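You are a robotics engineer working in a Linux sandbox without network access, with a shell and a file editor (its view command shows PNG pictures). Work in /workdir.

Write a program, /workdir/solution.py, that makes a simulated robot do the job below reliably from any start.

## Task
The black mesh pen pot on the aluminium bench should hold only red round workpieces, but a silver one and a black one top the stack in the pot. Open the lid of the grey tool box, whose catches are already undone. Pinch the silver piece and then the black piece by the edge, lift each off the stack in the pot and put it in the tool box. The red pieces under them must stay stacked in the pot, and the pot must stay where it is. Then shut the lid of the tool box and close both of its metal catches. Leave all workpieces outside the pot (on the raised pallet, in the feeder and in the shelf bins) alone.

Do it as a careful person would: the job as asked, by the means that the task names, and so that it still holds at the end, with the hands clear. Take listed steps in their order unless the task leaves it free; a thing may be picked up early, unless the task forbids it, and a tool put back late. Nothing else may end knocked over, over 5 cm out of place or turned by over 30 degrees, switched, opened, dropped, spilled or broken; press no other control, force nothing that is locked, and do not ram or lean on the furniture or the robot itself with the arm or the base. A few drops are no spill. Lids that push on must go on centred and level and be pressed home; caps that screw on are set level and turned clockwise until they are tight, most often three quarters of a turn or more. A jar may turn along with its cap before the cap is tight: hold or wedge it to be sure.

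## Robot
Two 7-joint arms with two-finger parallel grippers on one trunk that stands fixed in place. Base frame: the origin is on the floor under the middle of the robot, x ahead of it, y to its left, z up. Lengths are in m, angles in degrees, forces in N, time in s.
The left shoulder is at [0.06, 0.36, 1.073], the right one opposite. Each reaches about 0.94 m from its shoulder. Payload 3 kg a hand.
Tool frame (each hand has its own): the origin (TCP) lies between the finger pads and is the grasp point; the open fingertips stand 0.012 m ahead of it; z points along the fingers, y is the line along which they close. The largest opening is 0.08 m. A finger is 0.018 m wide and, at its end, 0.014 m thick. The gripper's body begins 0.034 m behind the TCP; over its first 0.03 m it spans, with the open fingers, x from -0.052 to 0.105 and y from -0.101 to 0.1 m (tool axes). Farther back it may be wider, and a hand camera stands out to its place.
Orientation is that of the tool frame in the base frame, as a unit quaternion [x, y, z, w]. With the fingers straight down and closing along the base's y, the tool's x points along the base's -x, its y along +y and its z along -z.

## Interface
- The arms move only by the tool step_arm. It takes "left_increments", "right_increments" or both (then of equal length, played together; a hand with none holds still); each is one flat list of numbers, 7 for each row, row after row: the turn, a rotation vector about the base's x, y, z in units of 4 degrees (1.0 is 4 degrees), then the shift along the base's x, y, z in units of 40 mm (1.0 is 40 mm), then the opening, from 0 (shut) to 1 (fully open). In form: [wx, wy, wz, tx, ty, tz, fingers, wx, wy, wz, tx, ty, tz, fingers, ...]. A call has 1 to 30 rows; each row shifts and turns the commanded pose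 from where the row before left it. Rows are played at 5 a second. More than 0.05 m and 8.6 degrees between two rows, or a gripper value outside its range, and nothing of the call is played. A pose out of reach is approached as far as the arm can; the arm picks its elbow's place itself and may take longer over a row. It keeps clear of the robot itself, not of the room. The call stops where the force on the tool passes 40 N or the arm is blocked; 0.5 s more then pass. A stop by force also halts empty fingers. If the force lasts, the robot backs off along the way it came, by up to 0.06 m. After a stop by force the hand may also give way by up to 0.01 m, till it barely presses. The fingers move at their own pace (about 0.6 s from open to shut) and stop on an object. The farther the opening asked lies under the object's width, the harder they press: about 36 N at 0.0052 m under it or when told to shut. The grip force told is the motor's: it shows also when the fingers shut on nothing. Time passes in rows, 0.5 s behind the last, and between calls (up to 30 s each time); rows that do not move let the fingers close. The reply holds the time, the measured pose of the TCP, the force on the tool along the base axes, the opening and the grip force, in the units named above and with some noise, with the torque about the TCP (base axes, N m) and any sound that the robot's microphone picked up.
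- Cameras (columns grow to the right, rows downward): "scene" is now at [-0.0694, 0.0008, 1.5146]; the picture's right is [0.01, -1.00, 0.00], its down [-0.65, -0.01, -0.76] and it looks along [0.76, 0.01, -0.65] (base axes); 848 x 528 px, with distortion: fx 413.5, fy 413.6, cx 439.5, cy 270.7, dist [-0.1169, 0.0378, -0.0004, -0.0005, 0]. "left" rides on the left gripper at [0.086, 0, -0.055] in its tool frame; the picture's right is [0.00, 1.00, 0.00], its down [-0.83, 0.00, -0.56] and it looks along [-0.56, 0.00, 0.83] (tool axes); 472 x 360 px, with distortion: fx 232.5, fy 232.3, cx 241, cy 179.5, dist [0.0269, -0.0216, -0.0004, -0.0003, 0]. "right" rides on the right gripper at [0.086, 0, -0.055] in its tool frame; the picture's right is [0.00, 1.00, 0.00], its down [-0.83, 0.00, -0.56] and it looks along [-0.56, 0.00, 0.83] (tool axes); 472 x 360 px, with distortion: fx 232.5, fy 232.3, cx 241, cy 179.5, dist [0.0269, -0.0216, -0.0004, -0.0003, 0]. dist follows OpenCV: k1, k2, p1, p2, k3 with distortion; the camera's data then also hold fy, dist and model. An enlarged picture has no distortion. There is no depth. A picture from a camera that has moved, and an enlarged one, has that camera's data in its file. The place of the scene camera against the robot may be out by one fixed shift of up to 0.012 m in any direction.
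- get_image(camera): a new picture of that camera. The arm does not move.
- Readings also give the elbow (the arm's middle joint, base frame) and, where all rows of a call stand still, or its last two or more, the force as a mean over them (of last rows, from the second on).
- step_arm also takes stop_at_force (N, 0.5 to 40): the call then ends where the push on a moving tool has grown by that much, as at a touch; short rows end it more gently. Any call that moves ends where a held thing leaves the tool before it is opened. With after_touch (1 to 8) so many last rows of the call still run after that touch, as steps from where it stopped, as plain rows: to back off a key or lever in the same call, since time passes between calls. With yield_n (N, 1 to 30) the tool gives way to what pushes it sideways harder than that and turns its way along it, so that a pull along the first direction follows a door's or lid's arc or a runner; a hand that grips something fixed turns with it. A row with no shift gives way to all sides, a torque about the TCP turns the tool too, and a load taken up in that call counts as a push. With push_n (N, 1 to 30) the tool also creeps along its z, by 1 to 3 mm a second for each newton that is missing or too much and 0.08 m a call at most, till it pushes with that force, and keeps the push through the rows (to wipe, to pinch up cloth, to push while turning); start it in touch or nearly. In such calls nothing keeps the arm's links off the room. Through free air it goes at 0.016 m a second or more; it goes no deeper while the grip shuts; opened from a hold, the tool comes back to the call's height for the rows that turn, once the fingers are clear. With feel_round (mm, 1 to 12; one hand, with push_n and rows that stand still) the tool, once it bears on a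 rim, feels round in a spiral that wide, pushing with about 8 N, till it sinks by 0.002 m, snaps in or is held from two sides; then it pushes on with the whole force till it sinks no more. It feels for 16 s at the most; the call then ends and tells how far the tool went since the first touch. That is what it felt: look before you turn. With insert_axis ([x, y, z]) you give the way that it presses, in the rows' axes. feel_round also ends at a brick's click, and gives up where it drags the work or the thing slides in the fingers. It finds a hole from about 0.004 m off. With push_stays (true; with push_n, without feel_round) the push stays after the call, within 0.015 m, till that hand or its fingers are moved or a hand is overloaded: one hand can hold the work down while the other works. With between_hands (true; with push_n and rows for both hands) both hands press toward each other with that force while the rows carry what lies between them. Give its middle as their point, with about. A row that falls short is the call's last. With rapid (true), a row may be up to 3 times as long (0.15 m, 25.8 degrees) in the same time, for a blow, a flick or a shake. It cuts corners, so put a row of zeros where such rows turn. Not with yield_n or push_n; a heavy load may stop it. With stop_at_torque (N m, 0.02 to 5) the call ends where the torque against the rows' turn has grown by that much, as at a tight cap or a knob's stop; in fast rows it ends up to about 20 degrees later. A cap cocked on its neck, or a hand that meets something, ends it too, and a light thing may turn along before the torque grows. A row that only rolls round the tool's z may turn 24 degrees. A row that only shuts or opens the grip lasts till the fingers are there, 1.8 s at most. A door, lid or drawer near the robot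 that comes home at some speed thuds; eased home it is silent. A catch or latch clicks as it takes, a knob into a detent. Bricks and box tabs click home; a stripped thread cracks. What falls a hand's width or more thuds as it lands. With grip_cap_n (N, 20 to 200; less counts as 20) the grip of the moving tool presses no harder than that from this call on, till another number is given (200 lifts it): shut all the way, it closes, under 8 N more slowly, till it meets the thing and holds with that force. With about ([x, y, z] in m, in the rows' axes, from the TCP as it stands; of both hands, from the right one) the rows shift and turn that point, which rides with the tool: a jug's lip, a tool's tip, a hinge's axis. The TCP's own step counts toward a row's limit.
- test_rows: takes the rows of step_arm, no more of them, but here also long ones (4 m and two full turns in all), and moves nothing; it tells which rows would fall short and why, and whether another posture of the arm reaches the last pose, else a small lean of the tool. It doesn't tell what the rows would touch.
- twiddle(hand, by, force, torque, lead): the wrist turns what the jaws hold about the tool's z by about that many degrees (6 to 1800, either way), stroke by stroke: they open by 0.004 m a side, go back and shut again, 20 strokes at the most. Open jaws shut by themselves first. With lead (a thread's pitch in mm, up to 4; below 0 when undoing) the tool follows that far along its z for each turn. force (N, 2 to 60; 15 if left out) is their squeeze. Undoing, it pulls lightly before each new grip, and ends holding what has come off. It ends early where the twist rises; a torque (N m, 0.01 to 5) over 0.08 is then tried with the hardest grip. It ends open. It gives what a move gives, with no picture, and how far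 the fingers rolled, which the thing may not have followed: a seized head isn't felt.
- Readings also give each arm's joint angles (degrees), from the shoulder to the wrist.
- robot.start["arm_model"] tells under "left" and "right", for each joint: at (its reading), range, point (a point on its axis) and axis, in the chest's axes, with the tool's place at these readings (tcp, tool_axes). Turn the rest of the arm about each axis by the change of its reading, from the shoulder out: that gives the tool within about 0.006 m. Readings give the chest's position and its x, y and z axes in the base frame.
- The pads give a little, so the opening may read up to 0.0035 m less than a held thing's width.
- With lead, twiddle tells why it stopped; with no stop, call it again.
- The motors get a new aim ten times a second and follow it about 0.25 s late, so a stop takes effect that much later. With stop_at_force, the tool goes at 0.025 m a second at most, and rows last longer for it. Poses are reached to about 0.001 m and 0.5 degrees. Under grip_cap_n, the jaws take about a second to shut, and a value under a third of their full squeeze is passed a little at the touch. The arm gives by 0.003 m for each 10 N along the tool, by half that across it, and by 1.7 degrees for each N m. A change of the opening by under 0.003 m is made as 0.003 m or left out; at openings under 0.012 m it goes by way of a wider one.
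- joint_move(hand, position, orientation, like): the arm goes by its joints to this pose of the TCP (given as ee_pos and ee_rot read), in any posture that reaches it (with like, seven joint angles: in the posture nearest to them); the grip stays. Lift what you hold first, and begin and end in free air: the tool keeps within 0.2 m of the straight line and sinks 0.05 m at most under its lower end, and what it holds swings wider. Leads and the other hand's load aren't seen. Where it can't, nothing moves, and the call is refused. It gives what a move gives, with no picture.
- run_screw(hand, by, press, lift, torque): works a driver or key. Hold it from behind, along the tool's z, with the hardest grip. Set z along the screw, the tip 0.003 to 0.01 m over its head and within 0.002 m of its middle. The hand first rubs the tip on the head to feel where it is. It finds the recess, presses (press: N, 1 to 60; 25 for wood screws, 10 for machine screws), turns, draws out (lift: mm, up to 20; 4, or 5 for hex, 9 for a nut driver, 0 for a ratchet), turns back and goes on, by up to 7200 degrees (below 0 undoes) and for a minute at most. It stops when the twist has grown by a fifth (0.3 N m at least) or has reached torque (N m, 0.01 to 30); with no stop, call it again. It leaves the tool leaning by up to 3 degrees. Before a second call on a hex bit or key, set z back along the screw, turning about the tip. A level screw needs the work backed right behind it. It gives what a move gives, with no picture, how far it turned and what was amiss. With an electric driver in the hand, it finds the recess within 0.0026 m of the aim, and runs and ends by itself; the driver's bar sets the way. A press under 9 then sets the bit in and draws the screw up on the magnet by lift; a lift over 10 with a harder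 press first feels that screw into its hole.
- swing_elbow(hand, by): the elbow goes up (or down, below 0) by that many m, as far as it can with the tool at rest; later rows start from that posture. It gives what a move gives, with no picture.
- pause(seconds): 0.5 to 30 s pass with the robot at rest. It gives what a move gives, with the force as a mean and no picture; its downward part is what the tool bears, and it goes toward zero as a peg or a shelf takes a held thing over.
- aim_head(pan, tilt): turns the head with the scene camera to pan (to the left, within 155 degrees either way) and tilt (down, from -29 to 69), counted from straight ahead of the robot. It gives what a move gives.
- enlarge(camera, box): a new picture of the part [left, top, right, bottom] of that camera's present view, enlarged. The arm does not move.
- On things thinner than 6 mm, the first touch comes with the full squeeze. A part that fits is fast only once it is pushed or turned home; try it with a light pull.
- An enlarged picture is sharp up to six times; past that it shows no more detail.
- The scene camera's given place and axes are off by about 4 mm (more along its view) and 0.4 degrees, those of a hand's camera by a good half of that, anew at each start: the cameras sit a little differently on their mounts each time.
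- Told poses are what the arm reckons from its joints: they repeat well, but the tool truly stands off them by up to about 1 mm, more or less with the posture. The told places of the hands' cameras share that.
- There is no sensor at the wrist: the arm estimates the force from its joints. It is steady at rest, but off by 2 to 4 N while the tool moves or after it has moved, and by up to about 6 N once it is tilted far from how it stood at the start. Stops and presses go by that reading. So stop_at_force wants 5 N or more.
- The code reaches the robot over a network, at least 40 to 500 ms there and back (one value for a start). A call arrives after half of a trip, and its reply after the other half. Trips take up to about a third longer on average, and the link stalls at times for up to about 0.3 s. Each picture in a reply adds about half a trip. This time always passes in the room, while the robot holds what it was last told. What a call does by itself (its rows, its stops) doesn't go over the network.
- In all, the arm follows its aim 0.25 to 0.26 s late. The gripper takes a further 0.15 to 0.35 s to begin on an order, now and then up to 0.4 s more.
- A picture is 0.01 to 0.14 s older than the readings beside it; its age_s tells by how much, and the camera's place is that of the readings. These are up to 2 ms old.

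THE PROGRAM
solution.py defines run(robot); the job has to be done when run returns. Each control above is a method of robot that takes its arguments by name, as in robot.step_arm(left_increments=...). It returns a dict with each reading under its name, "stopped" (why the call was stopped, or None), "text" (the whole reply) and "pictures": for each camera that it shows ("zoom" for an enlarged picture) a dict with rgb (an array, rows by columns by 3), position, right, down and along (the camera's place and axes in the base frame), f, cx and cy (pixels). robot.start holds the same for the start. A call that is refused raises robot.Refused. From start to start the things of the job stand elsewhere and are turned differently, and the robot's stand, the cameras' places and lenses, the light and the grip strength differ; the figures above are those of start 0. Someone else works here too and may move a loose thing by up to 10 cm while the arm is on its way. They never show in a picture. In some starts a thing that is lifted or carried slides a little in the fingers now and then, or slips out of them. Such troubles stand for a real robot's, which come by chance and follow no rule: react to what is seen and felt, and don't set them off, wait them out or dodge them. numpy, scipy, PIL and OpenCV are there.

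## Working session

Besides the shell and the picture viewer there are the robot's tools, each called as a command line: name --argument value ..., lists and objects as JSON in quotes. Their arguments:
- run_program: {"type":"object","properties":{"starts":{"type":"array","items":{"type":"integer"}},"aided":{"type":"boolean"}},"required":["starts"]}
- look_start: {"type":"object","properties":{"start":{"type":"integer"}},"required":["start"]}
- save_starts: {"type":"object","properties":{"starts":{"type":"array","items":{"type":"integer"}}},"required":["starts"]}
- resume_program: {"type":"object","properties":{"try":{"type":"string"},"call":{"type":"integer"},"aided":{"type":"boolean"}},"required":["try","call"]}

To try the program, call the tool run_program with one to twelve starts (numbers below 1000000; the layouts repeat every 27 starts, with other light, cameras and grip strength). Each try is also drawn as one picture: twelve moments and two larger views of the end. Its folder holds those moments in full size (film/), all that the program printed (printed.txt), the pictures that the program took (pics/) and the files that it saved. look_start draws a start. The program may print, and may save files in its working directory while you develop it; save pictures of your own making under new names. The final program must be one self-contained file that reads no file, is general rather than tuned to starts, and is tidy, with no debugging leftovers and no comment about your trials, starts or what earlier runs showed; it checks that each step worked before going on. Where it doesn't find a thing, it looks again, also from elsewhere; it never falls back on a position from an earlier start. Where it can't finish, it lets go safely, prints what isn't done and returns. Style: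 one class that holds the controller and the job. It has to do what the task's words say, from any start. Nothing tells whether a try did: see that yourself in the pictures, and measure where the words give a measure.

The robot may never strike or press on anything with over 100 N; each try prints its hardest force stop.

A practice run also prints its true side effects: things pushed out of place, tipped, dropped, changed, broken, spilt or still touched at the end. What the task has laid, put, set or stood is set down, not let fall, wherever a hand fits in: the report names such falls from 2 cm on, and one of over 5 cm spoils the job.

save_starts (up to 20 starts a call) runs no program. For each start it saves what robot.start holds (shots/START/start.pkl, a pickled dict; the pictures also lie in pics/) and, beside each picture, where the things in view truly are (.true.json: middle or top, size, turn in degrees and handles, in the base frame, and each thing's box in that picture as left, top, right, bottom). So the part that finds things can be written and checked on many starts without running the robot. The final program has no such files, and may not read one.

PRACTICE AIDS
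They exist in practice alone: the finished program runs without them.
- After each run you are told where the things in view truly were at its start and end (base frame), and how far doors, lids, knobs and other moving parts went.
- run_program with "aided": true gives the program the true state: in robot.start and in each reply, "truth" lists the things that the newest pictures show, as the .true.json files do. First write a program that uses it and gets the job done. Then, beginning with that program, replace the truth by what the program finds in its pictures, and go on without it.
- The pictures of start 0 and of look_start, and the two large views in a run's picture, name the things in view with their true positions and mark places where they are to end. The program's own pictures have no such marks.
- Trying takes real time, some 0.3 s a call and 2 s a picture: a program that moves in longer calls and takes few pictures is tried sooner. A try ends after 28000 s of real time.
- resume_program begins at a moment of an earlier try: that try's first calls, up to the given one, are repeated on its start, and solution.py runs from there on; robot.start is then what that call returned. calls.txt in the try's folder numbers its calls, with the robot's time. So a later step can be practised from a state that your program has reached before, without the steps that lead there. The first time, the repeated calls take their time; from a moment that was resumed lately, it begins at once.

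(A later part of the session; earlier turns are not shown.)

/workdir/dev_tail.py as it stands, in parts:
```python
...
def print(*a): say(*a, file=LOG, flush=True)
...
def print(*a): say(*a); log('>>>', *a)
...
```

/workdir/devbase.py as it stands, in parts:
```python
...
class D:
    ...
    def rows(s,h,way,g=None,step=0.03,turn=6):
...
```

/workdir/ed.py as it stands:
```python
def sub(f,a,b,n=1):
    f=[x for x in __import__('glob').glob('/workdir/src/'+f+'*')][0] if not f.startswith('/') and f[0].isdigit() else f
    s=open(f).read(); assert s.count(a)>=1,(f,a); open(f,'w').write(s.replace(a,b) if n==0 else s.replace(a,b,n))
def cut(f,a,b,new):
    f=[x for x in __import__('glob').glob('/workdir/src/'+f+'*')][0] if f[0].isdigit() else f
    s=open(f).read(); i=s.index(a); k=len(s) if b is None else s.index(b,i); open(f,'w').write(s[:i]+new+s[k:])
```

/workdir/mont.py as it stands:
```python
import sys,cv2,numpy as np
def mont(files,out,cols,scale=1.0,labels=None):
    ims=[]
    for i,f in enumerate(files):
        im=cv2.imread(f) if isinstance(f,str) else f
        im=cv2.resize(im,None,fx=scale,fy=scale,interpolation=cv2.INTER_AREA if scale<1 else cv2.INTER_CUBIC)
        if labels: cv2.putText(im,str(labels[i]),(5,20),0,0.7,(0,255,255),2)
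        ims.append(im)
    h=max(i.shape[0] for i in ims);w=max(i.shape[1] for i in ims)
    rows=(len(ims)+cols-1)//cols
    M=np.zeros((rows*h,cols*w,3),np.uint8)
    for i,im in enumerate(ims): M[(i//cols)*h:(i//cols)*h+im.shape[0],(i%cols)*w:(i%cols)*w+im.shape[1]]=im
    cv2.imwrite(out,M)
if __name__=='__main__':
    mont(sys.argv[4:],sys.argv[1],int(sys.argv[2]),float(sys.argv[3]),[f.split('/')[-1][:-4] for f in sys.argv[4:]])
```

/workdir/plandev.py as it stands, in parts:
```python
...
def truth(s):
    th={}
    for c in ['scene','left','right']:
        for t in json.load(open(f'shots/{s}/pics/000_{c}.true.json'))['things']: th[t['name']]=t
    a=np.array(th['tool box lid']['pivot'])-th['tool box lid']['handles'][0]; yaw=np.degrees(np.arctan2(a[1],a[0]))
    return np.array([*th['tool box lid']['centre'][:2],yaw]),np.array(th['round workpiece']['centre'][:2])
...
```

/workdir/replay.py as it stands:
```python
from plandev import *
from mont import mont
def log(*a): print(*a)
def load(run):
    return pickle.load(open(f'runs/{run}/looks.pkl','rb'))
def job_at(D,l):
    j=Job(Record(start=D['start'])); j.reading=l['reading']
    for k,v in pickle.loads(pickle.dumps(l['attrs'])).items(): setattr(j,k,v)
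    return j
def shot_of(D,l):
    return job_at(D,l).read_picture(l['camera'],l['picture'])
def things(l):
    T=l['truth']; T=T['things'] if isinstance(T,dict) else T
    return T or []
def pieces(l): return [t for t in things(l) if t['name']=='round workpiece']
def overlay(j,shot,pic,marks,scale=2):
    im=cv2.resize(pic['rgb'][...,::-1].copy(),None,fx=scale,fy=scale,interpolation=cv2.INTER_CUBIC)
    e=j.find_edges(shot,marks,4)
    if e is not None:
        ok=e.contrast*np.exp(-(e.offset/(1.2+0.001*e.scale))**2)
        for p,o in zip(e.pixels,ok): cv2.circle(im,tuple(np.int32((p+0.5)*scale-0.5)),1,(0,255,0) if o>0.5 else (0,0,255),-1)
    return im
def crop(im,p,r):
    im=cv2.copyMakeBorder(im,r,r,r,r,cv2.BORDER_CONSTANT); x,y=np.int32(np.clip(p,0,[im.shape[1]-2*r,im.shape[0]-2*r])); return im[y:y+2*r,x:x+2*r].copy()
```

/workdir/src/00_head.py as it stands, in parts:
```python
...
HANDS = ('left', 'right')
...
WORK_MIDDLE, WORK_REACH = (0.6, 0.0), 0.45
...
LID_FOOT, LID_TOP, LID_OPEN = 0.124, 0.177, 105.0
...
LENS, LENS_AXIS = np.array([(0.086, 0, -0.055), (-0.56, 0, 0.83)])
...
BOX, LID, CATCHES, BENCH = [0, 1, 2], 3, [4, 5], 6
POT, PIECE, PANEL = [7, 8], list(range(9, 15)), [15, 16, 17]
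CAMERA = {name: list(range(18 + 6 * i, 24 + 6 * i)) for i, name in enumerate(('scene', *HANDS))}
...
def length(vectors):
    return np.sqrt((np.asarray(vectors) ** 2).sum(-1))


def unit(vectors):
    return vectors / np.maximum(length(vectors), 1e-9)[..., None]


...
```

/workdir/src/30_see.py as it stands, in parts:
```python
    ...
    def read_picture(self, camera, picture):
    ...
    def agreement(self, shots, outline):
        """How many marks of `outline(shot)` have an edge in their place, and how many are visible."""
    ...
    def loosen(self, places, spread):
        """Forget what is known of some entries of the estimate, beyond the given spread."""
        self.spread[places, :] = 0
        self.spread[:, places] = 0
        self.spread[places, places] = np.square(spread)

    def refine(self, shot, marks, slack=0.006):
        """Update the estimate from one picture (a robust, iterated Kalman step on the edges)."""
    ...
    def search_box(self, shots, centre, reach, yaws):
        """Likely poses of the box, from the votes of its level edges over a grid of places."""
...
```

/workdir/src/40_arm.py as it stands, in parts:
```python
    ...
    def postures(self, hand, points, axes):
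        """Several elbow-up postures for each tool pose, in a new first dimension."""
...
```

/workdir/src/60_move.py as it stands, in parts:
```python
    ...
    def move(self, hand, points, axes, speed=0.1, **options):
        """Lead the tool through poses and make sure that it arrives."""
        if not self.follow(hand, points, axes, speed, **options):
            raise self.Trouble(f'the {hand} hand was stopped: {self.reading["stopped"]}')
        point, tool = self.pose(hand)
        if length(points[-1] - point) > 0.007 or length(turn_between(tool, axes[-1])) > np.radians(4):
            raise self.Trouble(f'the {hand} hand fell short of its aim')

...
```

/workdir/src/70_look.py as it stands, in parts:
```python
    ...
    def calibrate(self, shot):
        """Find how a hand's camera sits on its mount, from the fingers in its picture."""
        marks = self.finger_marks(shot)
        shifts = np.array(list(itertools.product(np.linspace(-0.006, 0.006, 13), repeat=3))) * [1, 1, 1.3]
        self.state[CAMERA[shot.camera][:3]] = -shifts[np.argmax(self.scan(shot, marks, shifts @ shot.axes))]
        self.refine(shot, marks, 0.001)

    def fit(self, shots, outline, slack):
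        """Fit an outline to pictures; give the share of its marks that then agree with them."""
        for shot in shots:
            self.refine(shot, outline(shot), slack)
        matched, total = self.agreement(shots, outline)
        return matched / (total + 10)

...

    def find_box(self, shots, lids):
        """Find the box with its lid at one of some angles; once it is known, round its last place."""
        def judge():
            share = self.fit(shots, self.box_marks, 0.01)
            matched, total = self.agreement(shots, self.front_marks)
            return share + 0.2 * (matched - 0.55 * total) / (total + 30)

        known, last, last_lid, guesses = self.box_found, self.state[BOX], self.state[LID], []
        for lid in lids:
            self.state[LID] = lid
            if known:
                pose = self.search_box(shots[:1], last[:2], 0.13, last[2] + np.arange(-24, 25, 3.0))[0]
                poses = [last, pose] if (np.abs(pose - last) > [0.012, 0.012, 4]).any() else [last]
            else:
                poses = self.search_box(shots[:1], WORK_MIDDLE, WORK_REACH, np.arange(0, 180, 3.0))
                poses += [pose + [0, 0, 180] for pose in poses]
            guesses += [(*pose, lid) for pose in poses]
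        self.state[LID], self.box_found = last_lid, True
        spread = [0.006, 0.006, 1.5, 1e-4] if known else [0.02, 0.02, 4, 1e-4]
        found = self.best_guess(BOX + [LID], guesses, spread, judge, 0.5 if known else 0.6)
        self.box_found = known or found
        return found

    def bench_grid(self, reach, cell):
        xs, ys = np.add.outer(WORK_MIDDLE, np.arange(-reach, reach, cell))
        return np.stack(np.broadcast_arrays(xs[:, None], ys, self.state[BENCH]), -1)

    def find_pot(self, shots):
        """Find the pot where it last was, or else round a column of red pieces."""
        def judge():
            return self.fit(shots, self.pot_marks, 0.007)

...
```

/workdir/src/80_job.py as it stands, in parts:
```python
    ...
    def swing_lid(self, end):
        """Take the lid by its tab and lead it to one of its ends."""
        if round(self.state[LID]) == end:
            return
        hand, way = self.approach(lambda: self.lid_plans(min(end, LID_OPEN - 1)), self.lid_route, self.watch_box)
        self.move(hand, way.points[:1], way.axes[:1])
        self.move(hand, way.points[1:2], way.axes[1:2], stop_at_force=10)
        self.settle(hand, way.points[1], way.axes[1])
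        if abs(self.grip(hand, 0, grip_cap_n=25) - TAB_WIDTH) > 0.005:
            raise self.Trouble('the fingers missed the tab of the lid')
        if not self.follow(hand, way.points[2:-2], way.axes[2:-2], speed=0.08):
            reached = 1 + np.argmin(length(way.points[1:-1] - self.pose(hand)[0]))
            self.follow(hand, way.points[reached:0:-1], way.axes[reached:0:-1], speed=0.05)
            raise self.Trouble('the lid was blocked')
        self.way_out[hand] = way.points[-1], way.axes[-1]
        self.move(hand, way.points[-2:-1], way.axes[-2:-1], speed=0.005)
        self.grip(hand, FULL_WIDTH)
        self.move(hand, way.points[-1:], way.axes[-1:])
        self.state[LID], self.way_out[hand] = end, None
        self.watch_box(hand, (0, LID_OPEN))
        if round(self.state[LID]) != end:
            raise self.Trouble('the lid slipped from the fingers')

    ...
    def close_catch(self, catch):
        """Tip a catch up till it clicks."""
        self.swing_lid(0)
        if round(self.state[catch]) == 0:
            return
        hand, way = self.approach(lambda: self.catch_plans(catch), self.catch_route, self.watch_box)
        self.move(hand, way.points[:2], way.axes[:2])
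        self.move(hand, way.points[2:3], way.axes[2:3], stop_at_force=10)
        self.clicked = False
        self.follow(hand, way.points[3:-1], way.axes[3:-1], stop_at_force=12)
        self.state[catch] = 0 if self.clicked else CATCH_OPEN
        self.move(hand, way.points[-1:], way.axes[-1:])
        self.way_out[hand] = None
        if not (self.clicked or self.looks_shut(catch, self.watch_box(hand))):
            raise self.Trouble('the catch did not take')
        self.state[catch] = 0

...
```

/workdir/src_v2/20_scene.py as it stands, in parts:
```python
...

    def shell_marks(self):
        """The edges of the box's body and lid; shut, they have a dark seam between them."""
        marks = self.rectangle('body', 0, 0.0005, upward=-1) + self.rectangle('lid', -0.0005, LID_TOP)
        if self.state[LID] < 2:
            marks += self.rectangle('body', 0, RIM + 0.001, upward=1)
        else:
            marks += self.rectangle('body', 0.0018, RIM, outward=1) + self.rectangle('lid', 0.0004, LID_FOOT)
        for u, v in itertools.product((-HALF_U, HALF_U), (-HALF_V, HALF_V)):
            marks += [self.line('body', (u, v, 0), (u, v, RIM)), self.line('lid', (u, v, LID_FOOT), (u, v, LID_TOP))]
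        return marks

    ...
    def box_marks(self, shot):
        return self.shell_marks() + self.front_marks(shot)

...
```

```bash
cd /workdir; export OMP_NUM_THREADS=1; cat > flipdev.py <<'EOF'
"""Replay the first survey of earlier runs from their saved pictures."""
from replay import *
import os,re
def pic(f):
    d=json.load(open(f[:-4]+'.json')); d['rgb']=cv2.imread(f)[...,::-1].copy(); return d
def set_from_pic(j,h,p,q=None):
    cam=np.array([p[k] for k in('right','down','along')])
    loc=np.array([(0,1,0),(-0.829,0,-0.559),(-0.559,0,0.829)])
    R=Rotation.from_matrix(cam.T@loc).as_matrix(); t=np.array(p['position'])-R@LENS
    if q is None:
        qs,miss=j.postures(h,t[None],R[None]); q=qs[np.argmin(miss[:,0]),0]
    j.reading[h+'_joint angles']=q; j.reading[h+'_ee_pos']=t; j.reading[h+'_ee_rot']=Rotation.from_matrix(R).as_quat()
def survey_of(run,cls=None):
    s=int(run.split('start')[1]); d=pickle.load(open(f'shots/{s%27}/start.pkl','rb')); j=(cls or Job)(Record(start=d))
    fs=sorted(glob.glob(f'runs/{run}/pics/*.png'))[3:]
    if [os.path.basename(f)[4:-4] for f in fs[:5]]!=['left','right','scene','left','right']: return None
    P=[pic(f) for f in fs[:5]]
    for h,p in zip(HANDS,P): set_from_pic(j,h,p)
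    for h,p in zip(HANDS,P): j.calibrate(j.read_picture(h,p))
    for h,p in zip(HANDS,P[3:]): set_from_pic(j,h,p,j.rest[h])
    return j,[j.read_picture(c,p) for c,p in zip(CAMERA,P[2:])],P[2:],truth(s%27),fs
class Spy(Job):
    def best_guess(s,places,guesses,spread,judge,needed):
        s.notes=[]
        def noted():
            r=judge(); s.notes.append((r,s.state.copy(),s.spread.copy())); return r
        return super().best_guess(places,guesses,spread,noted,needed)
def all_runs():
    seen={}
    for r in sorted(os.listdir('runs')):
        if 'start' in r and int(r[:3])>=18: seen[int(r.split('start')[1])]=r
    return list(seen.values())
if __name__=='__main__':
    for run in sys.argv[1:] or all_runs():
        S=survey_of(run,Spy)
        if not S: print(run,'skip'); continue
        j,shots,P,(tb,tp),fs=S
        j.find_box(shots,(0,)); out=[]
        for flip in (0,180):
            c=[n for n in j.notes if abs((n[1][2]-tb[2]-flip+180)%360-180)<15 and length(n[1][:2]-tb[:2])<0.05]
            if not c: out.append('none'); continue
            r,j.state,j.spread=max(c,key=lambda n:n[0])
            out.append('%.3f shell %s front %s'%(r,' '.join('%d/%d'%j.agreement([s],lambda _:j.shell_marks()) for s in shots),' '.join('%d/%d'%j.agreement([s],j.front_marks) for s in shots)))
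        print(run,int(run.split('start')[1])%27,' | '.join(out),flush=True)
EOF
python3 flipdev.py 030_start3057 030_start138 030_start150
```

```text
030_start3057 6 0.812 shell 129/158 183/225 164/192 front 41/49 79/125 0/0 | 0.605 shell 124/158 186/238 154/179 front 2/37 0/0 29/125
030_start138 3 0.884 shell 205/218 158/179 130/158 front 105/125 82/123 16/17 | 0.716 shell 208/238 159/192 131/158 front 0/0 0/0 11/66
030_start150 15 0.795 shell 216/238 163/192 153/214 front 0/0 0/0 62/103 | 0.617 shell 196/218 152/179 175/238 front 33/125 37/125 0/0
```

```bash
cd /workdir; export OMP_NUM_THREADS=1; cat > t9.py <<'EOF'
from flipdev import *
run='030_start3057'
d=pickle.load(open('shots/3057/start.pkl','rb')); j=Spy(Record(start=d))
fs=sorted(glob.glob(f'runs/{run}/pics/*.png'))[3:]; P=[pic(f) for f in fs[:7]]
for h,p in zip(HANDS,P): j.calibrate(j.read_picture(h,p)); print(np.round(j.state[CAMERA[h]],4))
for h,p in zip(HANDS,P[3:]): set_from_pic(j,h,p,j.rest[h])
shots=[j.read_picture(c,p) for c,p in zip(CAMERA,P[2:])]
print(j.find_box(shots,(0,)), j.state[BOX])
for r,s,_ in j.notes: print('%.3f'%r,np.round(s[BOX],3), np.round(s[BENCH],4))
print(truth(3057), truth(6))
mont([overlay(j,s,p,j.box_marks(s),1.5) for s,p in zip(shots,P[2:])]+[p['rgb'][...,::-1] for p in P[5:7]],'v/a.png',2,0.7)
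EOF
python3 t9.py
```

```text
[ 0.0015 -0.0007  0.0011  0.0017  0.0519  0.1416]
[-0.0009 -0.0027  0.0019 -0.0034  0.0256  0.0342]
True [ 4.97354979e-01 -4.51230826e-02  8.69865871e+01]
0.602 [ 4.9700e-01 -4.5000e-02  8.6987e+01] 0.78
0.356 [ 0.805  0.39  89.485] 0.78
0.291 [ 0.694  0.391 89.551] 0.7803
0.512 [ 4.98000e-01 -2.60000e-02  2.67135e+02] 0.7801
0.335 [  0.805   0.404 270.091] 0.7796
0.232 [  0.698   0.39  270.685] 0.7802
(array([ 5.00000000e-01, -4.30000000e-02, -9.29842821e+01]), array([0.48, 0.21])) (array([ 5.00000000e-01, -4.30000000e-02, -9.29842821e+01]), array([0.48, 0.21]))
```

```bash
cd /workdir; export OMP_NUM_THREADS=1; cat >> t9.py <<'EOF'
j=Spy(Record(start=d))
for h,p in zip(HANDS,P): j.calibrate(j.read_picture(h,p))
for h,p in zip(HANDS,P[3:]): set_from_pic(j,h,p,j.rest[h])
poses=j.search_box(shots[:1], WORK_MIDDLE, WORK_REACH, np.arange(0, 180, 3.0)); print(np.round(poses,3))
j.box_found=True
st,sp=j.state.copy(),j.spread.copy()
ims=[]
for fl in (0,180):
    j.state,j.spread=st.copy(),sp.copy(); j.state[BOX]=poses[0]+[0,0,fl]; j.loosen(BOX,[.02,.02,4])
    for s in shots:
        j.refine(s,j.box_marks(s),0.01); print(fl,s.camera,np.round(j.state[BOX],4),np.round(j.state[CAMERA['scene']],4))
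    ims+=[overlay(j,s,p,j.box_marks(s),1.5)[:540,:708] if s.camera!='scene' else overlay(j,s,p,j.box_marks(s),1.5)[150:690,300:1008] for s,p in zip(shots,P[2:])]
mont(ims,'v/a.png',3,0.8)
EOF
python3 t9.py | tail -9
```

```text
[[ 5.10e-01 -2.50e-02  8.70e+01]
 [ 7.90e-01  3.95e-01  9.00e+01]
 [ 7.05e-01  3.95e-01  9.00e+01]]
0 scene [ 4.950e-01 -2.770e-02  8.701e+01] [-3.000e-04  2.800e-03  5.800e-03 -4.697e-01  3.840e-02 -5.320e-02]
0 left [ 5.00800e-01 -1.86000e-02  8.72129e+01] [-0.006  -0.0007  0.0092 -0.4075 -0.1974 -0.1314]
0 right [ 4.99700e-01 -2.69000e-02  8.71833e+01] [-0.000e+00 -1.000e-04  8.500e-03 -4.241e-01 -3.070e-02 -1.706e-01]
180 scene [ 4.97700e-01 -2.90000e-02  2.66893e+02] [-0.0005  0.0019  0.0043 -0.3483  0.1271 -0.1409]
180 left [ 5.025000e-01 -3.030000e-02  2.669103e+02] [ 0.0005 -0.0013  0.0073 -0.3109  0.1425 -0.1633]
180 right [ 5.012000e-01 -3.250000e-02  2.669538e+02] [ 0.0025 -0.0005  0.0064 -0.3187  0.1608 -0.2054]
```

View /workdir/v/a.png

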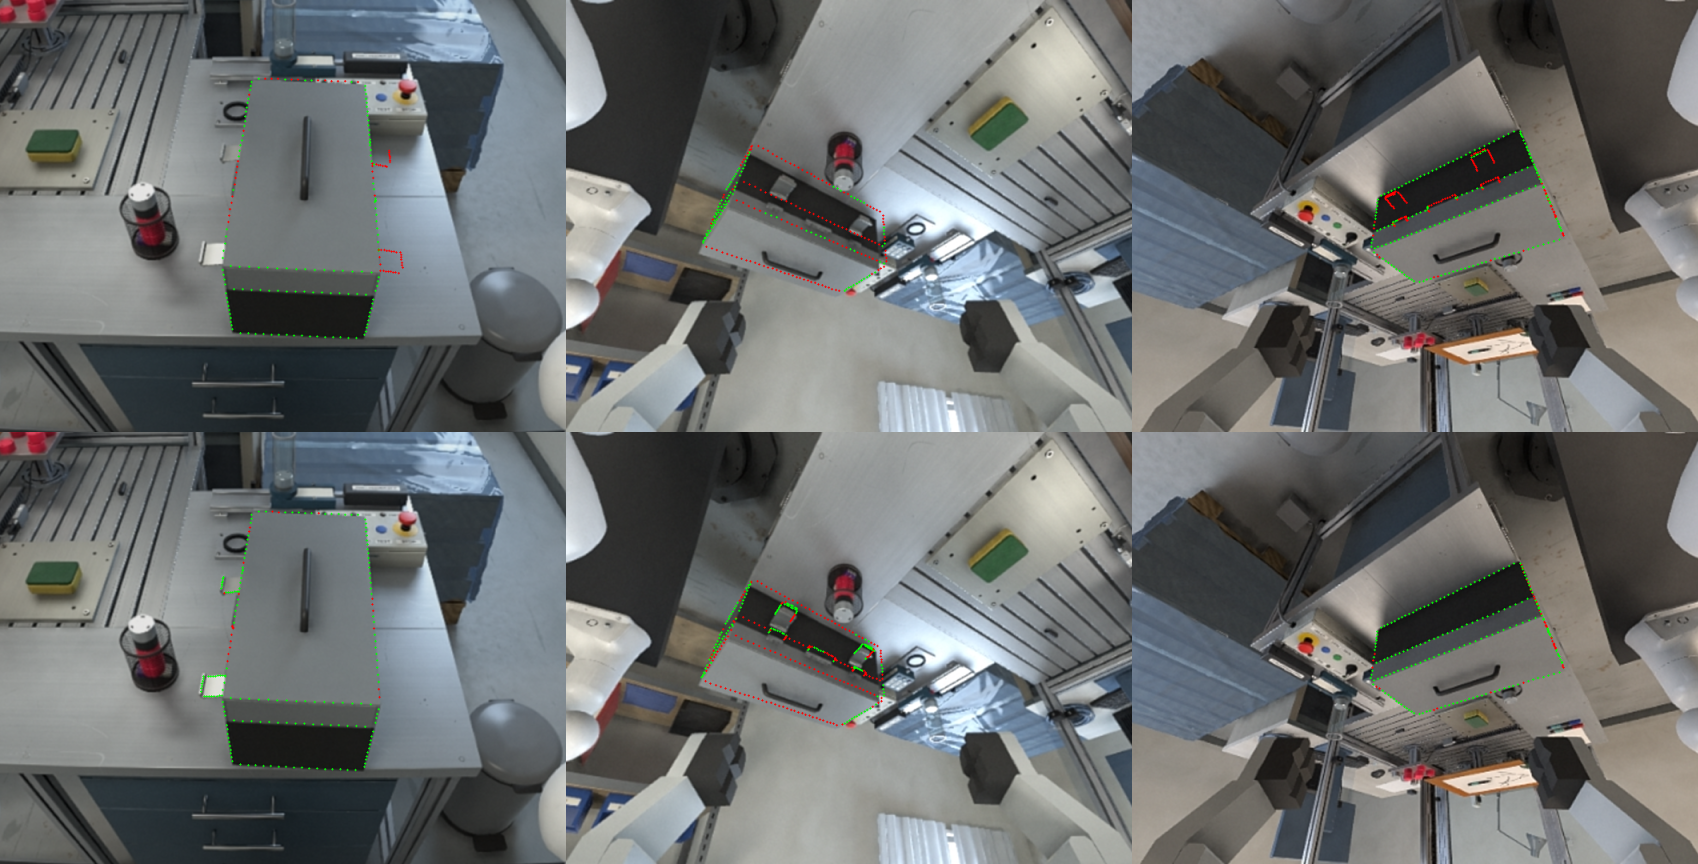

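```bash
cd /workdir; export OMP_NUM_THREADS=1; cat > stress.py <<'EOF'
"""First survey under extra offsets of the scene camera: variants of the fit."""
from flipdev import *
from multiprocessing import Pool
def one(run):
    S=survey_of(run)
    if not S: return []
    j,shots,P,(tb,tp),fs=S; rng=np.random.default_rng(int(run.split('start')[1]))
    st,sp=j.state.copy(),j.spread.copy(); eye=shots[0].eye.copy(); rows=[]
    for k in range(3):
        shots[0].eye=eye+(k>0)*0.012*unit(rng.normal(size=3))
        j.state,j.spread,j.box_found=st.copy(),sp.copy(),False
        poses=j.search_box(shots[:1],tb[:2]+[.001,.002],0.06,np.round(tb[2]/3)*3+np.arange(-9,10,3.)); pose=poses[0]; j.box_found=True
        for name,slacks in VARIANTS.items():
            for fl in (0,180):
                j.state,j.spread=st.copy(),sp.copy(); j.state[BOX]=pose+[0,0,fl]; j.loosen(BOX,[.02,.02,4])
                for s,sl in zip(shots,slacks): j.refine(s,j.box_marks(s),sl)
                rows.append(dict(run=run,k=k,name=name,fl=fl,err=length(j.state[:2]-tb[:2])*1e3,shell=j.agreement(shots,lambda _:j.shell_marks()),front=j.agreement(shots,j.front_marks)))
    return rows
VARIANTS={'10':(.01,.01,.01),'20':(.01,.02,.02),'30':(.01,.03,.02),'40':(.01,.04,.025)}
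if __name__=='__main__':
    with Pool(2) as p: rows=sum(p.map(one,all_runs(),1),[])
    pickle.dump(rows,open('v/stress.pkl','wb'))
    for name in VARIANTS:
        for k in range(3):
            R=[r for r in rows if r['name']==name and r['k']==k and r['fl']==0]; e=np.array([r['err'] for r in R])
            print(name,k,len(R),'median %.1f'%np.median(e),'over 7:',(e>7).sum(),[(r['run'][9:],round(r['err'])) for r in R if r['err']>7][:8])
EOF
time python3 stress.py
```

```text
10 0 60 median 1.7 over 7: 1 [('3057', 8)]
10 1 60 median 2.0 over 7: 6 [('1', 16), ('14', 12), ('118', 21), ('121', 22), ('138', 8), ('7345', 16)]
10 2 60 median 2.1 over 7: 5 [('7', 9), ('104', 20), ('12', 22), ('113', 25), ('123', 22)]
20 0 60 median 1.7 over 7: 0 []
20 1 60 median 1.8 over 7: 0 []
20 2 60 median 1.9 over 7: 0 []
30 0 60 median 1.7 over 7: 0 []
30 1 60 median 1.8 over 7: 0 []
30 2 60 median 1.9 over 7: 0 []
40 0 60 median 1.7 over 7: 0 []
40 1 60 median 1.8 over 7: 0 []
40 2 60 median 1.9 over 7: 0 []
real	6m40.569s
user	13m8.883s
sys	0m1.961s
```

```bash
cd /workdir; cat > t10.py <<'EOF'
import pickle,numpy as np
rows=[r for r in pickle.load(open('v/stress.pkl','rb')) if r['name']=='30']
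A=[r for r in rows if r['fl']==0]; B=[r for r in rows if r['fl']==180]
def old(r):
    m=r['shell'][0]+r['front'][0]; t=r['shell'][1]+r['front'][1]
    return m/(t+10)+0.2*(r['front'][0]-.55*r['front'][1])/(r['front'][1]+30)
def new(r): return r['shell'][0]/(r['shell'][1]+10)+0.4*(r['front'][0]-.45*r['front'][1])/(r['front'][1]+30)
for n,R in (('true',A),('flip',B)):
    f=np.array([r['front'] for r in R]); s=np.array([r['shell'] for r in R])
    print(n,'front total',np.percentile(f[:,1],[0,5,50,100]),'share',np.round(np.percentile(f[:,0]/(f[:,1]+10),[0,5,50,95,100]),2),'shell',np.round(np.percentile(s[:,0]/(s[:,1]+10),[0,5,50,100]),2))
for f in (old,new):
    a,b=np.array([f(r) for r in A]),np.array([f(r) for r in B]); print(f.__name__,np.round(np.percentile(a,[0,5,50]),2),np.round(np.percentile(b,[50,95,100]),2),'margin',np.round(np.percentile(a-b,[0,5,50]),3))
EOF
python3 t10.py; cat marg.py; python3 marg.py 025 2>&1 | tail; grep -h '^box' runs/026*/log.txt | head -40
```

```text
true front total [ 52. 103. 228. 344.] share [0.52 0.6  0.7  0.77 0.79] shell [0.76 0.79 0.83 0.9 ]
flip front total [  0.   17.1 131.  264. ] share [0.   0.03 0.23 0.31 0.41] shell [0.73 0.76 0.81 0.89]
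old [0.76 0.8  0.84] [0.66 0.81 0.82] margin [0.03  0.041 0.177]
new [0.84 0.87 0.93] [0.75 0.82 0.84] margin [0.111 0.117 0.183]
import sys,re,glob,collections
for run in sys.argv[1:]:
    lo=collections.defaultdict(list)
    for f in sorted(glob.glob(f'runs/{run}_*/log.txt')):
        s=f.split('start')[1].split('/')[0]; fell=False
        for l in open(f):
            m=re.match(r'(box|pot|piece) #(\d+) t=\d+ (ok|FAIL) \[([-\d.]+)',l)
            if 'slipped' in l: fell=True
            if m and not fell: lo[m[1]].append((float(m[4]),s,m[2]))
            m=re.search(r'HOLD .* slid ([-\d.]+)',l)
            if m: lo['slid'].append((-abs(float(m[1])),s,''))
            m=re.match(r'PLAN (\w+) \w+ cost ([\d.]+)',l)
            if m: lo[m[1]].append((-float(m[2]),s,''))
            if 'REFUSED' in l: lo['refused'].append((0,s,''))
            if 'thud' in l: lo['thud'].append((0,s,l.split()[0]))
    for k,v in lo.items(): print(k,len(v),' '.join('%.2f@%s:%s'%x for x in sorted(v)[:5]))
box 114 0.57@118:101 0.66@113:28 0.66@119:30 0.67@119:92 0.68@112:109
pot 70 0.55@123:73 0.61@123:69 0.62@120:69 0.63@120:72 0.64@113:32
lid_route 24 -2.50@122: -2.30@122: -2.20@117: -1.80@117: -1.70@112:
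pick_route 26 -14.90@123: -11.80@123: -6.50@116: -3.60@120: -3.30@113:
piece 112 0.50@123:87 0.53@122:75 0.55@119:70 0.57@112:33 0.58@112:69
slid 50 -17.90@116: -3.90@114: -3.50@113: -3.30@119: -3.00@123:
stow_route 25 -8.20@123: -3.30@123: -2.00@113: -2.00@116: -1.90@119:
catch_route 24 -6.90@123: -6.30@122: -4.40@118: -3.60@117: -2.50@114:
thud 1 0.00@116:#75
refused 1 0.00@120:
box #10 t=10 ok [0.84, 0.76, 0.62] [ 4.73000e-01 -1.23000e-01  1.49202e+02] lid 0
box #15 t=21 ok [0.87] [ 4.74000e-01 -1.22000e-01  1.49146e+02] lid 0
box #24 t=42 ok [0.74, 0.49, 0.16] [ 4.73000e-01 -1.21000e-01  1.48879e+02] lid 105
box #29 t=47 ok [0.76, 0.43] [ 4.74000e-01 -1.21000e-01  1.49001e+02] lid 105
box #54 t=87 ok [0.74] [ 4.73000e-01 -1.22000e-01  1.48911e+02] lid 105
box #83 t=135 ok [0.79] [ 4.74000e-01 -1.22000e-01  1.48937e+02] lid 105
box #95 t=154 ok [0.8] [ 4.7300e-01 -1.2100e-01  1.4893e+02] lid 105
box #105 t=174 ok [0.79, 0.28, 0.19] [ 4.72000e-01 -1.21000e-01  1.48891e+02] lid 0
box #108 t=179 ok [0.85] [ 4.74000e-01 -1.21000e-01  1.48931e+02] lid 0
box #117 t=195 ok [0.88] [ 4.72000e-01 -1.20000e-01  1.48614e+02] lid 0
box #10 t=11 ok [0.8, 0.63, 0.48] [ 5.70000e-01 -1.87000e-01  2.59917e+02] lid -0
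box #16 t=23 ok [0.67, 0.27] [ 5.7200e-01 -1.8500e-01  2.6011e+02] lid -0
box #25 t=43 ok [0.75, 0.33, 0.24] [ 5.72000e-01 -1.93000e-01  2.60566e+02] lid 105
box #31 t=50 ok [0.69, 0.47, 0.25] [ 5.71000e-01 -1.94000e-01  2.60466e+02] lid 105
box #48 t=81 ok [0.74] [ 5.72000e-01 -1.92000e-01  2.60212e+02] lid 105
box #77 t=136 ok [0.76] [ 5.73000e-01 -1.93000e-01  2.60202e+02] lid 105
box #87 t=154 ok [0.77] [ 5.71000e-01 -1.93000e-01  2.60484e+02] lid 105
box #98 t=175 ok [0.7, 0.36, 0.15] [ 5.71000e-01 -1.94000e-01  2.60353e+02] lid -0
box #107 t=192 ok [0.78] [ 5.71000e-01 -1.93000e-01  2.60448e+02] lid 0
box #116 t=209 ok [0.77] [ 5.70000e-01 -1.96000e-01  2.59718e+02] lid 0
box #10 t=11 ok [0.82, 0.62, 0.44] [ 6.06000e-01 -1.05000e-01  2.59468e+02] lid 0
box #16 t=24 ok [0.66, 0.23] [ 6.09000e-01 -1.07000e-01  2.59113e+02] lid 0
box #27 t=47 ok [0.76, 0.38, 0.13] [ 6.09000e-01 -1.08000e-01  2.59301e+02] lid 105
box #33 t=55 ok [0.71, 0.51, 0.13] [ 6.09000e-01 -1.08000e-01  2.59208e+02] lid 105
box #50 t=86 ok [0.77] [ 6.10000e-01 -1.07000e-01  2.59183e+02] lid 105
box #73 t=129 ok [0.8] [ 6.10000e-01 -1.07000e-01  2.59189e+02] lid 105
box #85 t=154 ok [0.78] [ 6.09000e-01 -1.08000e-01  2.59258e+02] lid 105
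box #95 t=175 ok [0.78, 0.41, -0.04] [ 6.1100e-01 -1.0800e-01  2.5953e+02] lid 0
box #104 t=194 ok [0.78] [ 6.09000e-01 -1.09000e-01  2.59499e+02] lid 0
box #113 t=212 ok [0.76] [ 6.09000e-01 -1.11000e-01  2.59036e+02] lid 0
box #10 t=10 ok [0.88, 0.63, 0.54] [  0.52   -0.161 100.232] lid 0
box #14 t=18 ok [0.88] [  0.521  -0.159 100.241] lid 0
box #24 t=38 ok [0.68, 0.4, 0.31] [  0.521  -0.16  100.452] lid 105
box #29 t=44 ok [0.73, 0.42, 0.23] [  0.521  -0.16  100.423] lid 105
box #52 t=82 ok [0.68] [  0.522  -0.159 100.395] lid 105
box #79 t=131 ok [0.7] [  0.522  -0.161 100.004] lid 105
box #91 t=152 ok [0.68] [  0.522  -0.16  100.325] lid 105
box #102 t=172 ok [0.83, 0.34] [  0.52   -0.158 100.276] lid 0
box #105 t=176 ok [0.85] [  0.521  -0.159 100.29 ] lid 0
box #114 t=192 ok [0.88] [ 0.52  -0.156 99.564] lid 0
```

```bash
cd /workdir; export OMP_NUM_THREADS=1; cp -r src src_v3; cat ed.py; python3 - <<'EOF'
from ed import *
cut('70','    def find_box(self, shots, lids):','    def bench_grid(self','''    def find_box(self, shots, lids):
        """Find the box with its lid at one of some angles; once it is known, round its last place.

        Till the lid has been swung, the catches may still turn out to be on the other side."""
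        def judge():
            self.fit(shots, self.box_marks, 0.01 if known else 0.025)
            shell, front = self.agreement(shots, self.shell_marks), self.agreement(shots, self.front_marks)
            return shell[0] / (shell[1] + 10) + 0.4 * (front[0] - 0.45 * front[1]) / (front[1] + 30)

        known, last, last_lid, guesses = self.box_found, self.state[BOX], self.state[LID], []
        for lid in lids:
            self.state[LID] = lid
            if known:
                pose = self.search_box(shots[:1], last[:2], 0.13, last[2] + np.arange(-24, 25, 3.0))[0]
                poses = [last, pose] if (np.abs(pose - last) > [0.012, 0.012, 4]).any() else [last]
            else:
                poses = self.search_box(shots[:1], WORK_MIDDLE, WORK_REACH, np.arange(0, 180, 3.0))
            if not self.lid_swung:
                poses += [pose + [0, 0, 180] for pose in poses]
            guesses += [(*pose, lid) for pose in poses]
        self.state[LID], self.box_found = last_lid, True
        spread = [0.006, 0.006, 1.5, 1e-4] if known else [0.02, 0.02, 4, 1e-4]
        found = self.best_guess(BOX + [LID], guesses, spread, judge, 0.5 if known else 0.7)
        self.box_found = known or found
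        return found

''')
sub('20','def shell_marks(self):','def shell_marks(self, shot=None):')
sub('10','''        self.clicked = False
''','''        self.lid_swung = self.clicked = False
''')
sub('80','''        self.way_out[hand] = way.points[-1], way.axes[-1]
        self.move(hand, way.points[-2:-1]''','''        self.way_out[hand], self.lid_swung = (way.points[-1], way.axes[-1]), True
        self.move(hand, way.points[-2:-1]''')
EOF
cat > stress2.py <<'EOF'
"""Whole first survey under extra offsets of the scene camera."""
from flipdev import *
from multiprocessing import Pool
def one(run):
    S=survey_of(run,Spy)
    if not S: return []
    j,shots,P,(tb,tp),fs=S; rng=np.random.default_rng(7+int(run.split('start')[1]))
    st,sp=j.state.copy(),j.spread.copy(); eye=shots[0].eye.copy(); rows=[]
    for k in range(2):
        shots[0].eye=eye+(k>0)*0.012*unit(rng.normal(size=3))
        j.state,j.spread,j.box_found,j.pot_found=st.copy(),sp.copy(),False,False
        fb=j.find_box(shots,(0,)); r=sorted([n[0] for n in j.notes])[::-1]
        other=max([n[0] for n in j.notes if length(n[1][:2]-tb[:2])>0.03]+[0])
        fp=j.find_pot(shots); rp=max([n[0] for n in j.notes]+[0])
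        rows.append(dict(run=run,k=k,fb=fb,fp=fp,err=length(j.state[:2]-tb[:2])*1e3,yaw=abs((j.state[2]-tb[2]+180)%360-180),r=r[0],margin=r[0]-r[1],other=other,perr=length(j.state[POT]-tp)*1e3,rp=rp))
    return rows
if __name__=='__main__':
    with Pool(2) as p: rows=sum(p.map(one,all_runs(),1),[])
    pickle.dump(rows,open('v/stress2.pkl','wb'))
    print(len(rows),'box found',sum(r['fb'] for r in rows),'pot found',sum(r['fp'] for r in rows))
    for key,sg in (('err',-1),('yaw',-1),('r',1),('margin',1),('other',-1),('perr',-1),('rp',1)):
        print(key,' '.join('%.2f@%s/%d'%(r[key],r['run'][9:],r['k']) for r in sorted(rows,key=lambda r:sg*r[key])[:7]))
EOF
time python3 stress2.py
```

```text
def sub(f,a,b,n=1):
    f=[x for x in __import__('glob').glob('/workdir/src/'+f+'*')][0] if not f.startswith('/') and f[0].isdigit() else f
    s=open(f).read(); assert s.count(a)>=1,(f,a); open(f,'w').write(s.replace(a,b) if n==0 else s.replace(a,b,n))
def cut(f,a,b,new):
    f=[x for x in __import__('glob').glob('/workdir/src/'+f+'*')][0] if f[0].isdigit() else f
    s=open(f).read(); i=s.index(a); k=len(s) if b is None else s.index(b,i); open(f,'w').write(s[:i]+new+s[k:])
120 box found 120 pot found 119
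err 5.76@111/0 4.92@111/1 4.27@3/1 4.11@108/1 3.93@9/0 3.93@135/1 3.79@108/0
yaw 0.44@4410/1 0.43@101/0 0.42@4410/0 0.42@101/1 0.41@117/0 0.41@132/0 0.41@132/1
r 0.83@5/1 0.84@130/0 0.84@130/1 0.86@6/0 0.86@150/0 0.87@150/1 0.87@123/1
margin 0.00@2012/0 0.00@5233/0 0.00@129/1 0.00@132/0 0.00@14/0 0.00@6871/0 0.00@105/1
other 0.56@4410/0 0.56@150/1 0.55@113/0 0.55@113/1 0.54@9/1 0.54@9/0 0.54@128/1
perr 570.09@5/1 5.16@126/1 5.10@8090/0 4.82@8090/1 4.82@5/0 4.61@126/0 4.45@117/1
rp 0.47@5/1 0.53@10452/1 0.54@10452/0 0.57@3/1 0.58@9119/1 0.58@9119/0 0.58@3/0
real	4m23.597s
user	8m34.240s
sys	0m1.794s
```

```bash
cd /workdir; export OMP_NUM_THREADS=1; diff -r src src_v3 | head -60; cat > knowndev.py <<'EOF'
"""Replay the logged later looks at the box with the present find_box."""
from flipdev import *
from multiprocessing import Pool
def one(run):
    D=load(run); L=D['looks']; rows=[]; swung=False
    for i,l in enumerate(L[:-1]):
        if l['camera']!='scene' or not l['attrs']['box_found']: continue
        if 'watch_box' in l['tag']: group=L[i:i+2]
        elif 'survey' in l['tag']: group=L[i:i+3]
        else: continue
        j=Spy(Record(start=D['start'])); j.reading=l['reading']
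        for k,v in pickle.loads(pickle.dumps(l['attrs'])).items(): setattr(j,k,v)
        lid=j.state[LID]; swung|=lid>50; j.lid_swung=swung; yaw=j.state[2]
        shots=[j.read_picture(g['camera'],g['picture']) for g in group]
        both='survey' in l['tag'] or 'swing_lid' in l['tag'] and 'approach' not in l['tag']
        ok=j.find_box(shots,(0,LID_OPEN) if both else [lid])
        right=max(n[0] for n in j.notes if abs(n[1][LID]-lid)<5 and abs((n[1][2]-yaw+180)%360-180)<20)
        wl=max([n[0] for n in j.notes if abs(n[1][LID]-lid)>5]+[0]); fl=max([n[0] for n in j.notes if abs((n[1][2]-yaw+180)%360-180)>90]+[0])
        rows.append(dict(run=run,n=l['n'],right=right,wronglid=wl,lidmargin=right-wl,flipmargin=right-fl))
    return rows
if __name__=='__main__':
    runs=[r for r in sorted(os.listdir('runs')) if r[:3] in('025','026')]
    with Pool(2) as p: rows=sum(p.map(one,runs,1),[])
    print(len(rows))
    for key,sg in (('right',1),('wronglid',-1),('lidmargin',1),('flipmargin',1)):
        print(key,' '.join('%.2f@%s/%d'%(r[key],r['run'][9:],r['n']) for r in sorted(rows,key=lambda r:sg*r[key])[:8]))
EOF
time python3 knowndev.py
```

```text
diff -r src/10_init.py src_v3/10_init.py
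27c27
<         self.lid_swung = self.clicked = False
---
>         self.clicked = False
diff -r src/20_scene.py src_v3/20_scene.py
75c75
<     def shell_marks(self, shot=None):
---
>     def shell_marks(self):
diff -r src/70_look.py src_v3/70_look.py
33,35c33
<         """Find the box with its lid at one of some angles; once it is known, round its last place.
< 
<         Till the lid has been swung, the catches may still turn out to be on the other side."""
---
>         """Find the box with its lid at one of some angles; once it is known, round its last place."""
37,39c35,37
<             self.fit(shots, self.box_marks, 0.01 if known else 0.025)
<             shell, front = self.agreement(shots, self.shell_marks), self.agreement(shots, self.front_marks)
<             return shell[0] / (shell[1] + 10) + 0.4 * (front[0] - 0.45 * front[1]) / (front[1] + 30)
---
>             share = self.fit(shots, self.box_marks, 0.01)
>             matched, total = self.agreement(shots, self.front_marks)
>             return share + 0.2 * (matched - 0.55 * total) / (total + 30)
49d46
<             if not self.lid_swung:
54c51
<         found = self.best_guess(BOX + [LID], guesses, spread, judge, 0.5 if known else 0.7)
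---
>         found = self.best_guess(BOX + [LID], guesses, spread, judge, 0.5 if known else 0.6)
diff -r src/80_job.py src_v3/80_job.py
35c35
<         self.way_out[hand], self.lid_swung = (way.points[-1], way.axes[-1]), True
---
>         self.way_out[hand] = way.points[-1], way.axes[-1]
219
right 0.61@118/100 0.66@126/15 0.70@135/22 0.72@135/92 0.72@112/23 0.72@114/112 0.72@113/26 0.72@119/28
wronglid 0.57@128/30 0.55@135/22 0.53@132/30 0.53@119/28 0.53@131/31 0.52@113/22 0.52@126/31 0.52@115/28
lidmargin 0.15@135/22 0.19@119/28 0.20@128/30 0.21@113/22 0.25@113/26 0.25@132/30 0.25@126/31 0.26@131/31
flipmargin -0.06@126/15 0.06@122/15 0.06@134/16 0.08@118/15 0.10@132/15 0.10@125/15 0.11@128/14 0.12@129/15
real	1m41.707s
user	3m17.358s
sys	0m0.818s
```

```bash
cd /workdir; export OMP_NUM_THREADS=1; cat > t11.py <<'EOF'
from flipdev import *
ims=[]
for run,n in (('026_start126',15),('025_start118',100)):
    D=load(run); L=D['looks']; i=[k for k,l in enumerate(L) if l['n']==n][0]; l=L[i]
    j=Spy(Record(start=D['start'])); j.reading=l['reading']
    for k,v in pickle.loads(pickle.dumps(l['attrs'])).items(): setattr(j,k,v)
    j.lid_swung=n>20; print(j.state[BOX])
    shots=[j.read_picture(g['camera'],g['picture']) for g in L[i:i+2]]
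    j.find_box(shots,[j.state[LID]])
    for r,j.state,j.spread in j.notes:
        print('%.2f'%r,np.round(j.state[BOX],4),'shell',['%d/%d'%j.agreement([s],j.shell_marks) for s in shots],'front',['%d/%d'%j.agreement([s],j.front_marks) for s in shots])
    r,j.state,j.spread=j.notes[0]
    ims+=[overlay(j,s,g['picture'],j.box_marks(s),1.5)[:540,:708] if s.camera!='scene' else overlay(j,s,g['picture'],j.box_marks(s),1.5)[100:640,400:1108] for s,g in zip(shots,L[i:i+2])]
mont(ims,'v/a.png',2,1.0)
EOF
python3 t11.py
```

```text
[ 6.06542437e-01 -1.04896262e-01  2.59452247e+02]
0.66 [ 6.091000e-01 -1.069000e-01  2.591132e+02] shell ['49/57', '21/55'] front ['26/30', '46/76']
0.22 [6.289000e-01 1.120000e-02 2.566416e+02] shell ['23/100', '0/0'] front ['4/9', '0/0']
0.72 [ 6.071000e-01 -1.030000e-01  4.398193e+02] shell ['53/58', '8/18'] front ['0/0', '0/0']
0.23 [6.290000e-01 1.150000e-02 4.366391e+02] shell ['24/100', '0/0'] front ['0/0', '0/0']
[ 0.47318561 -0.04167172 20.55951897]
0.61 [ 0.475  -0.0417 20.6563] shell ['31/44', '8/14'] front ['0/0', '39/70']
```

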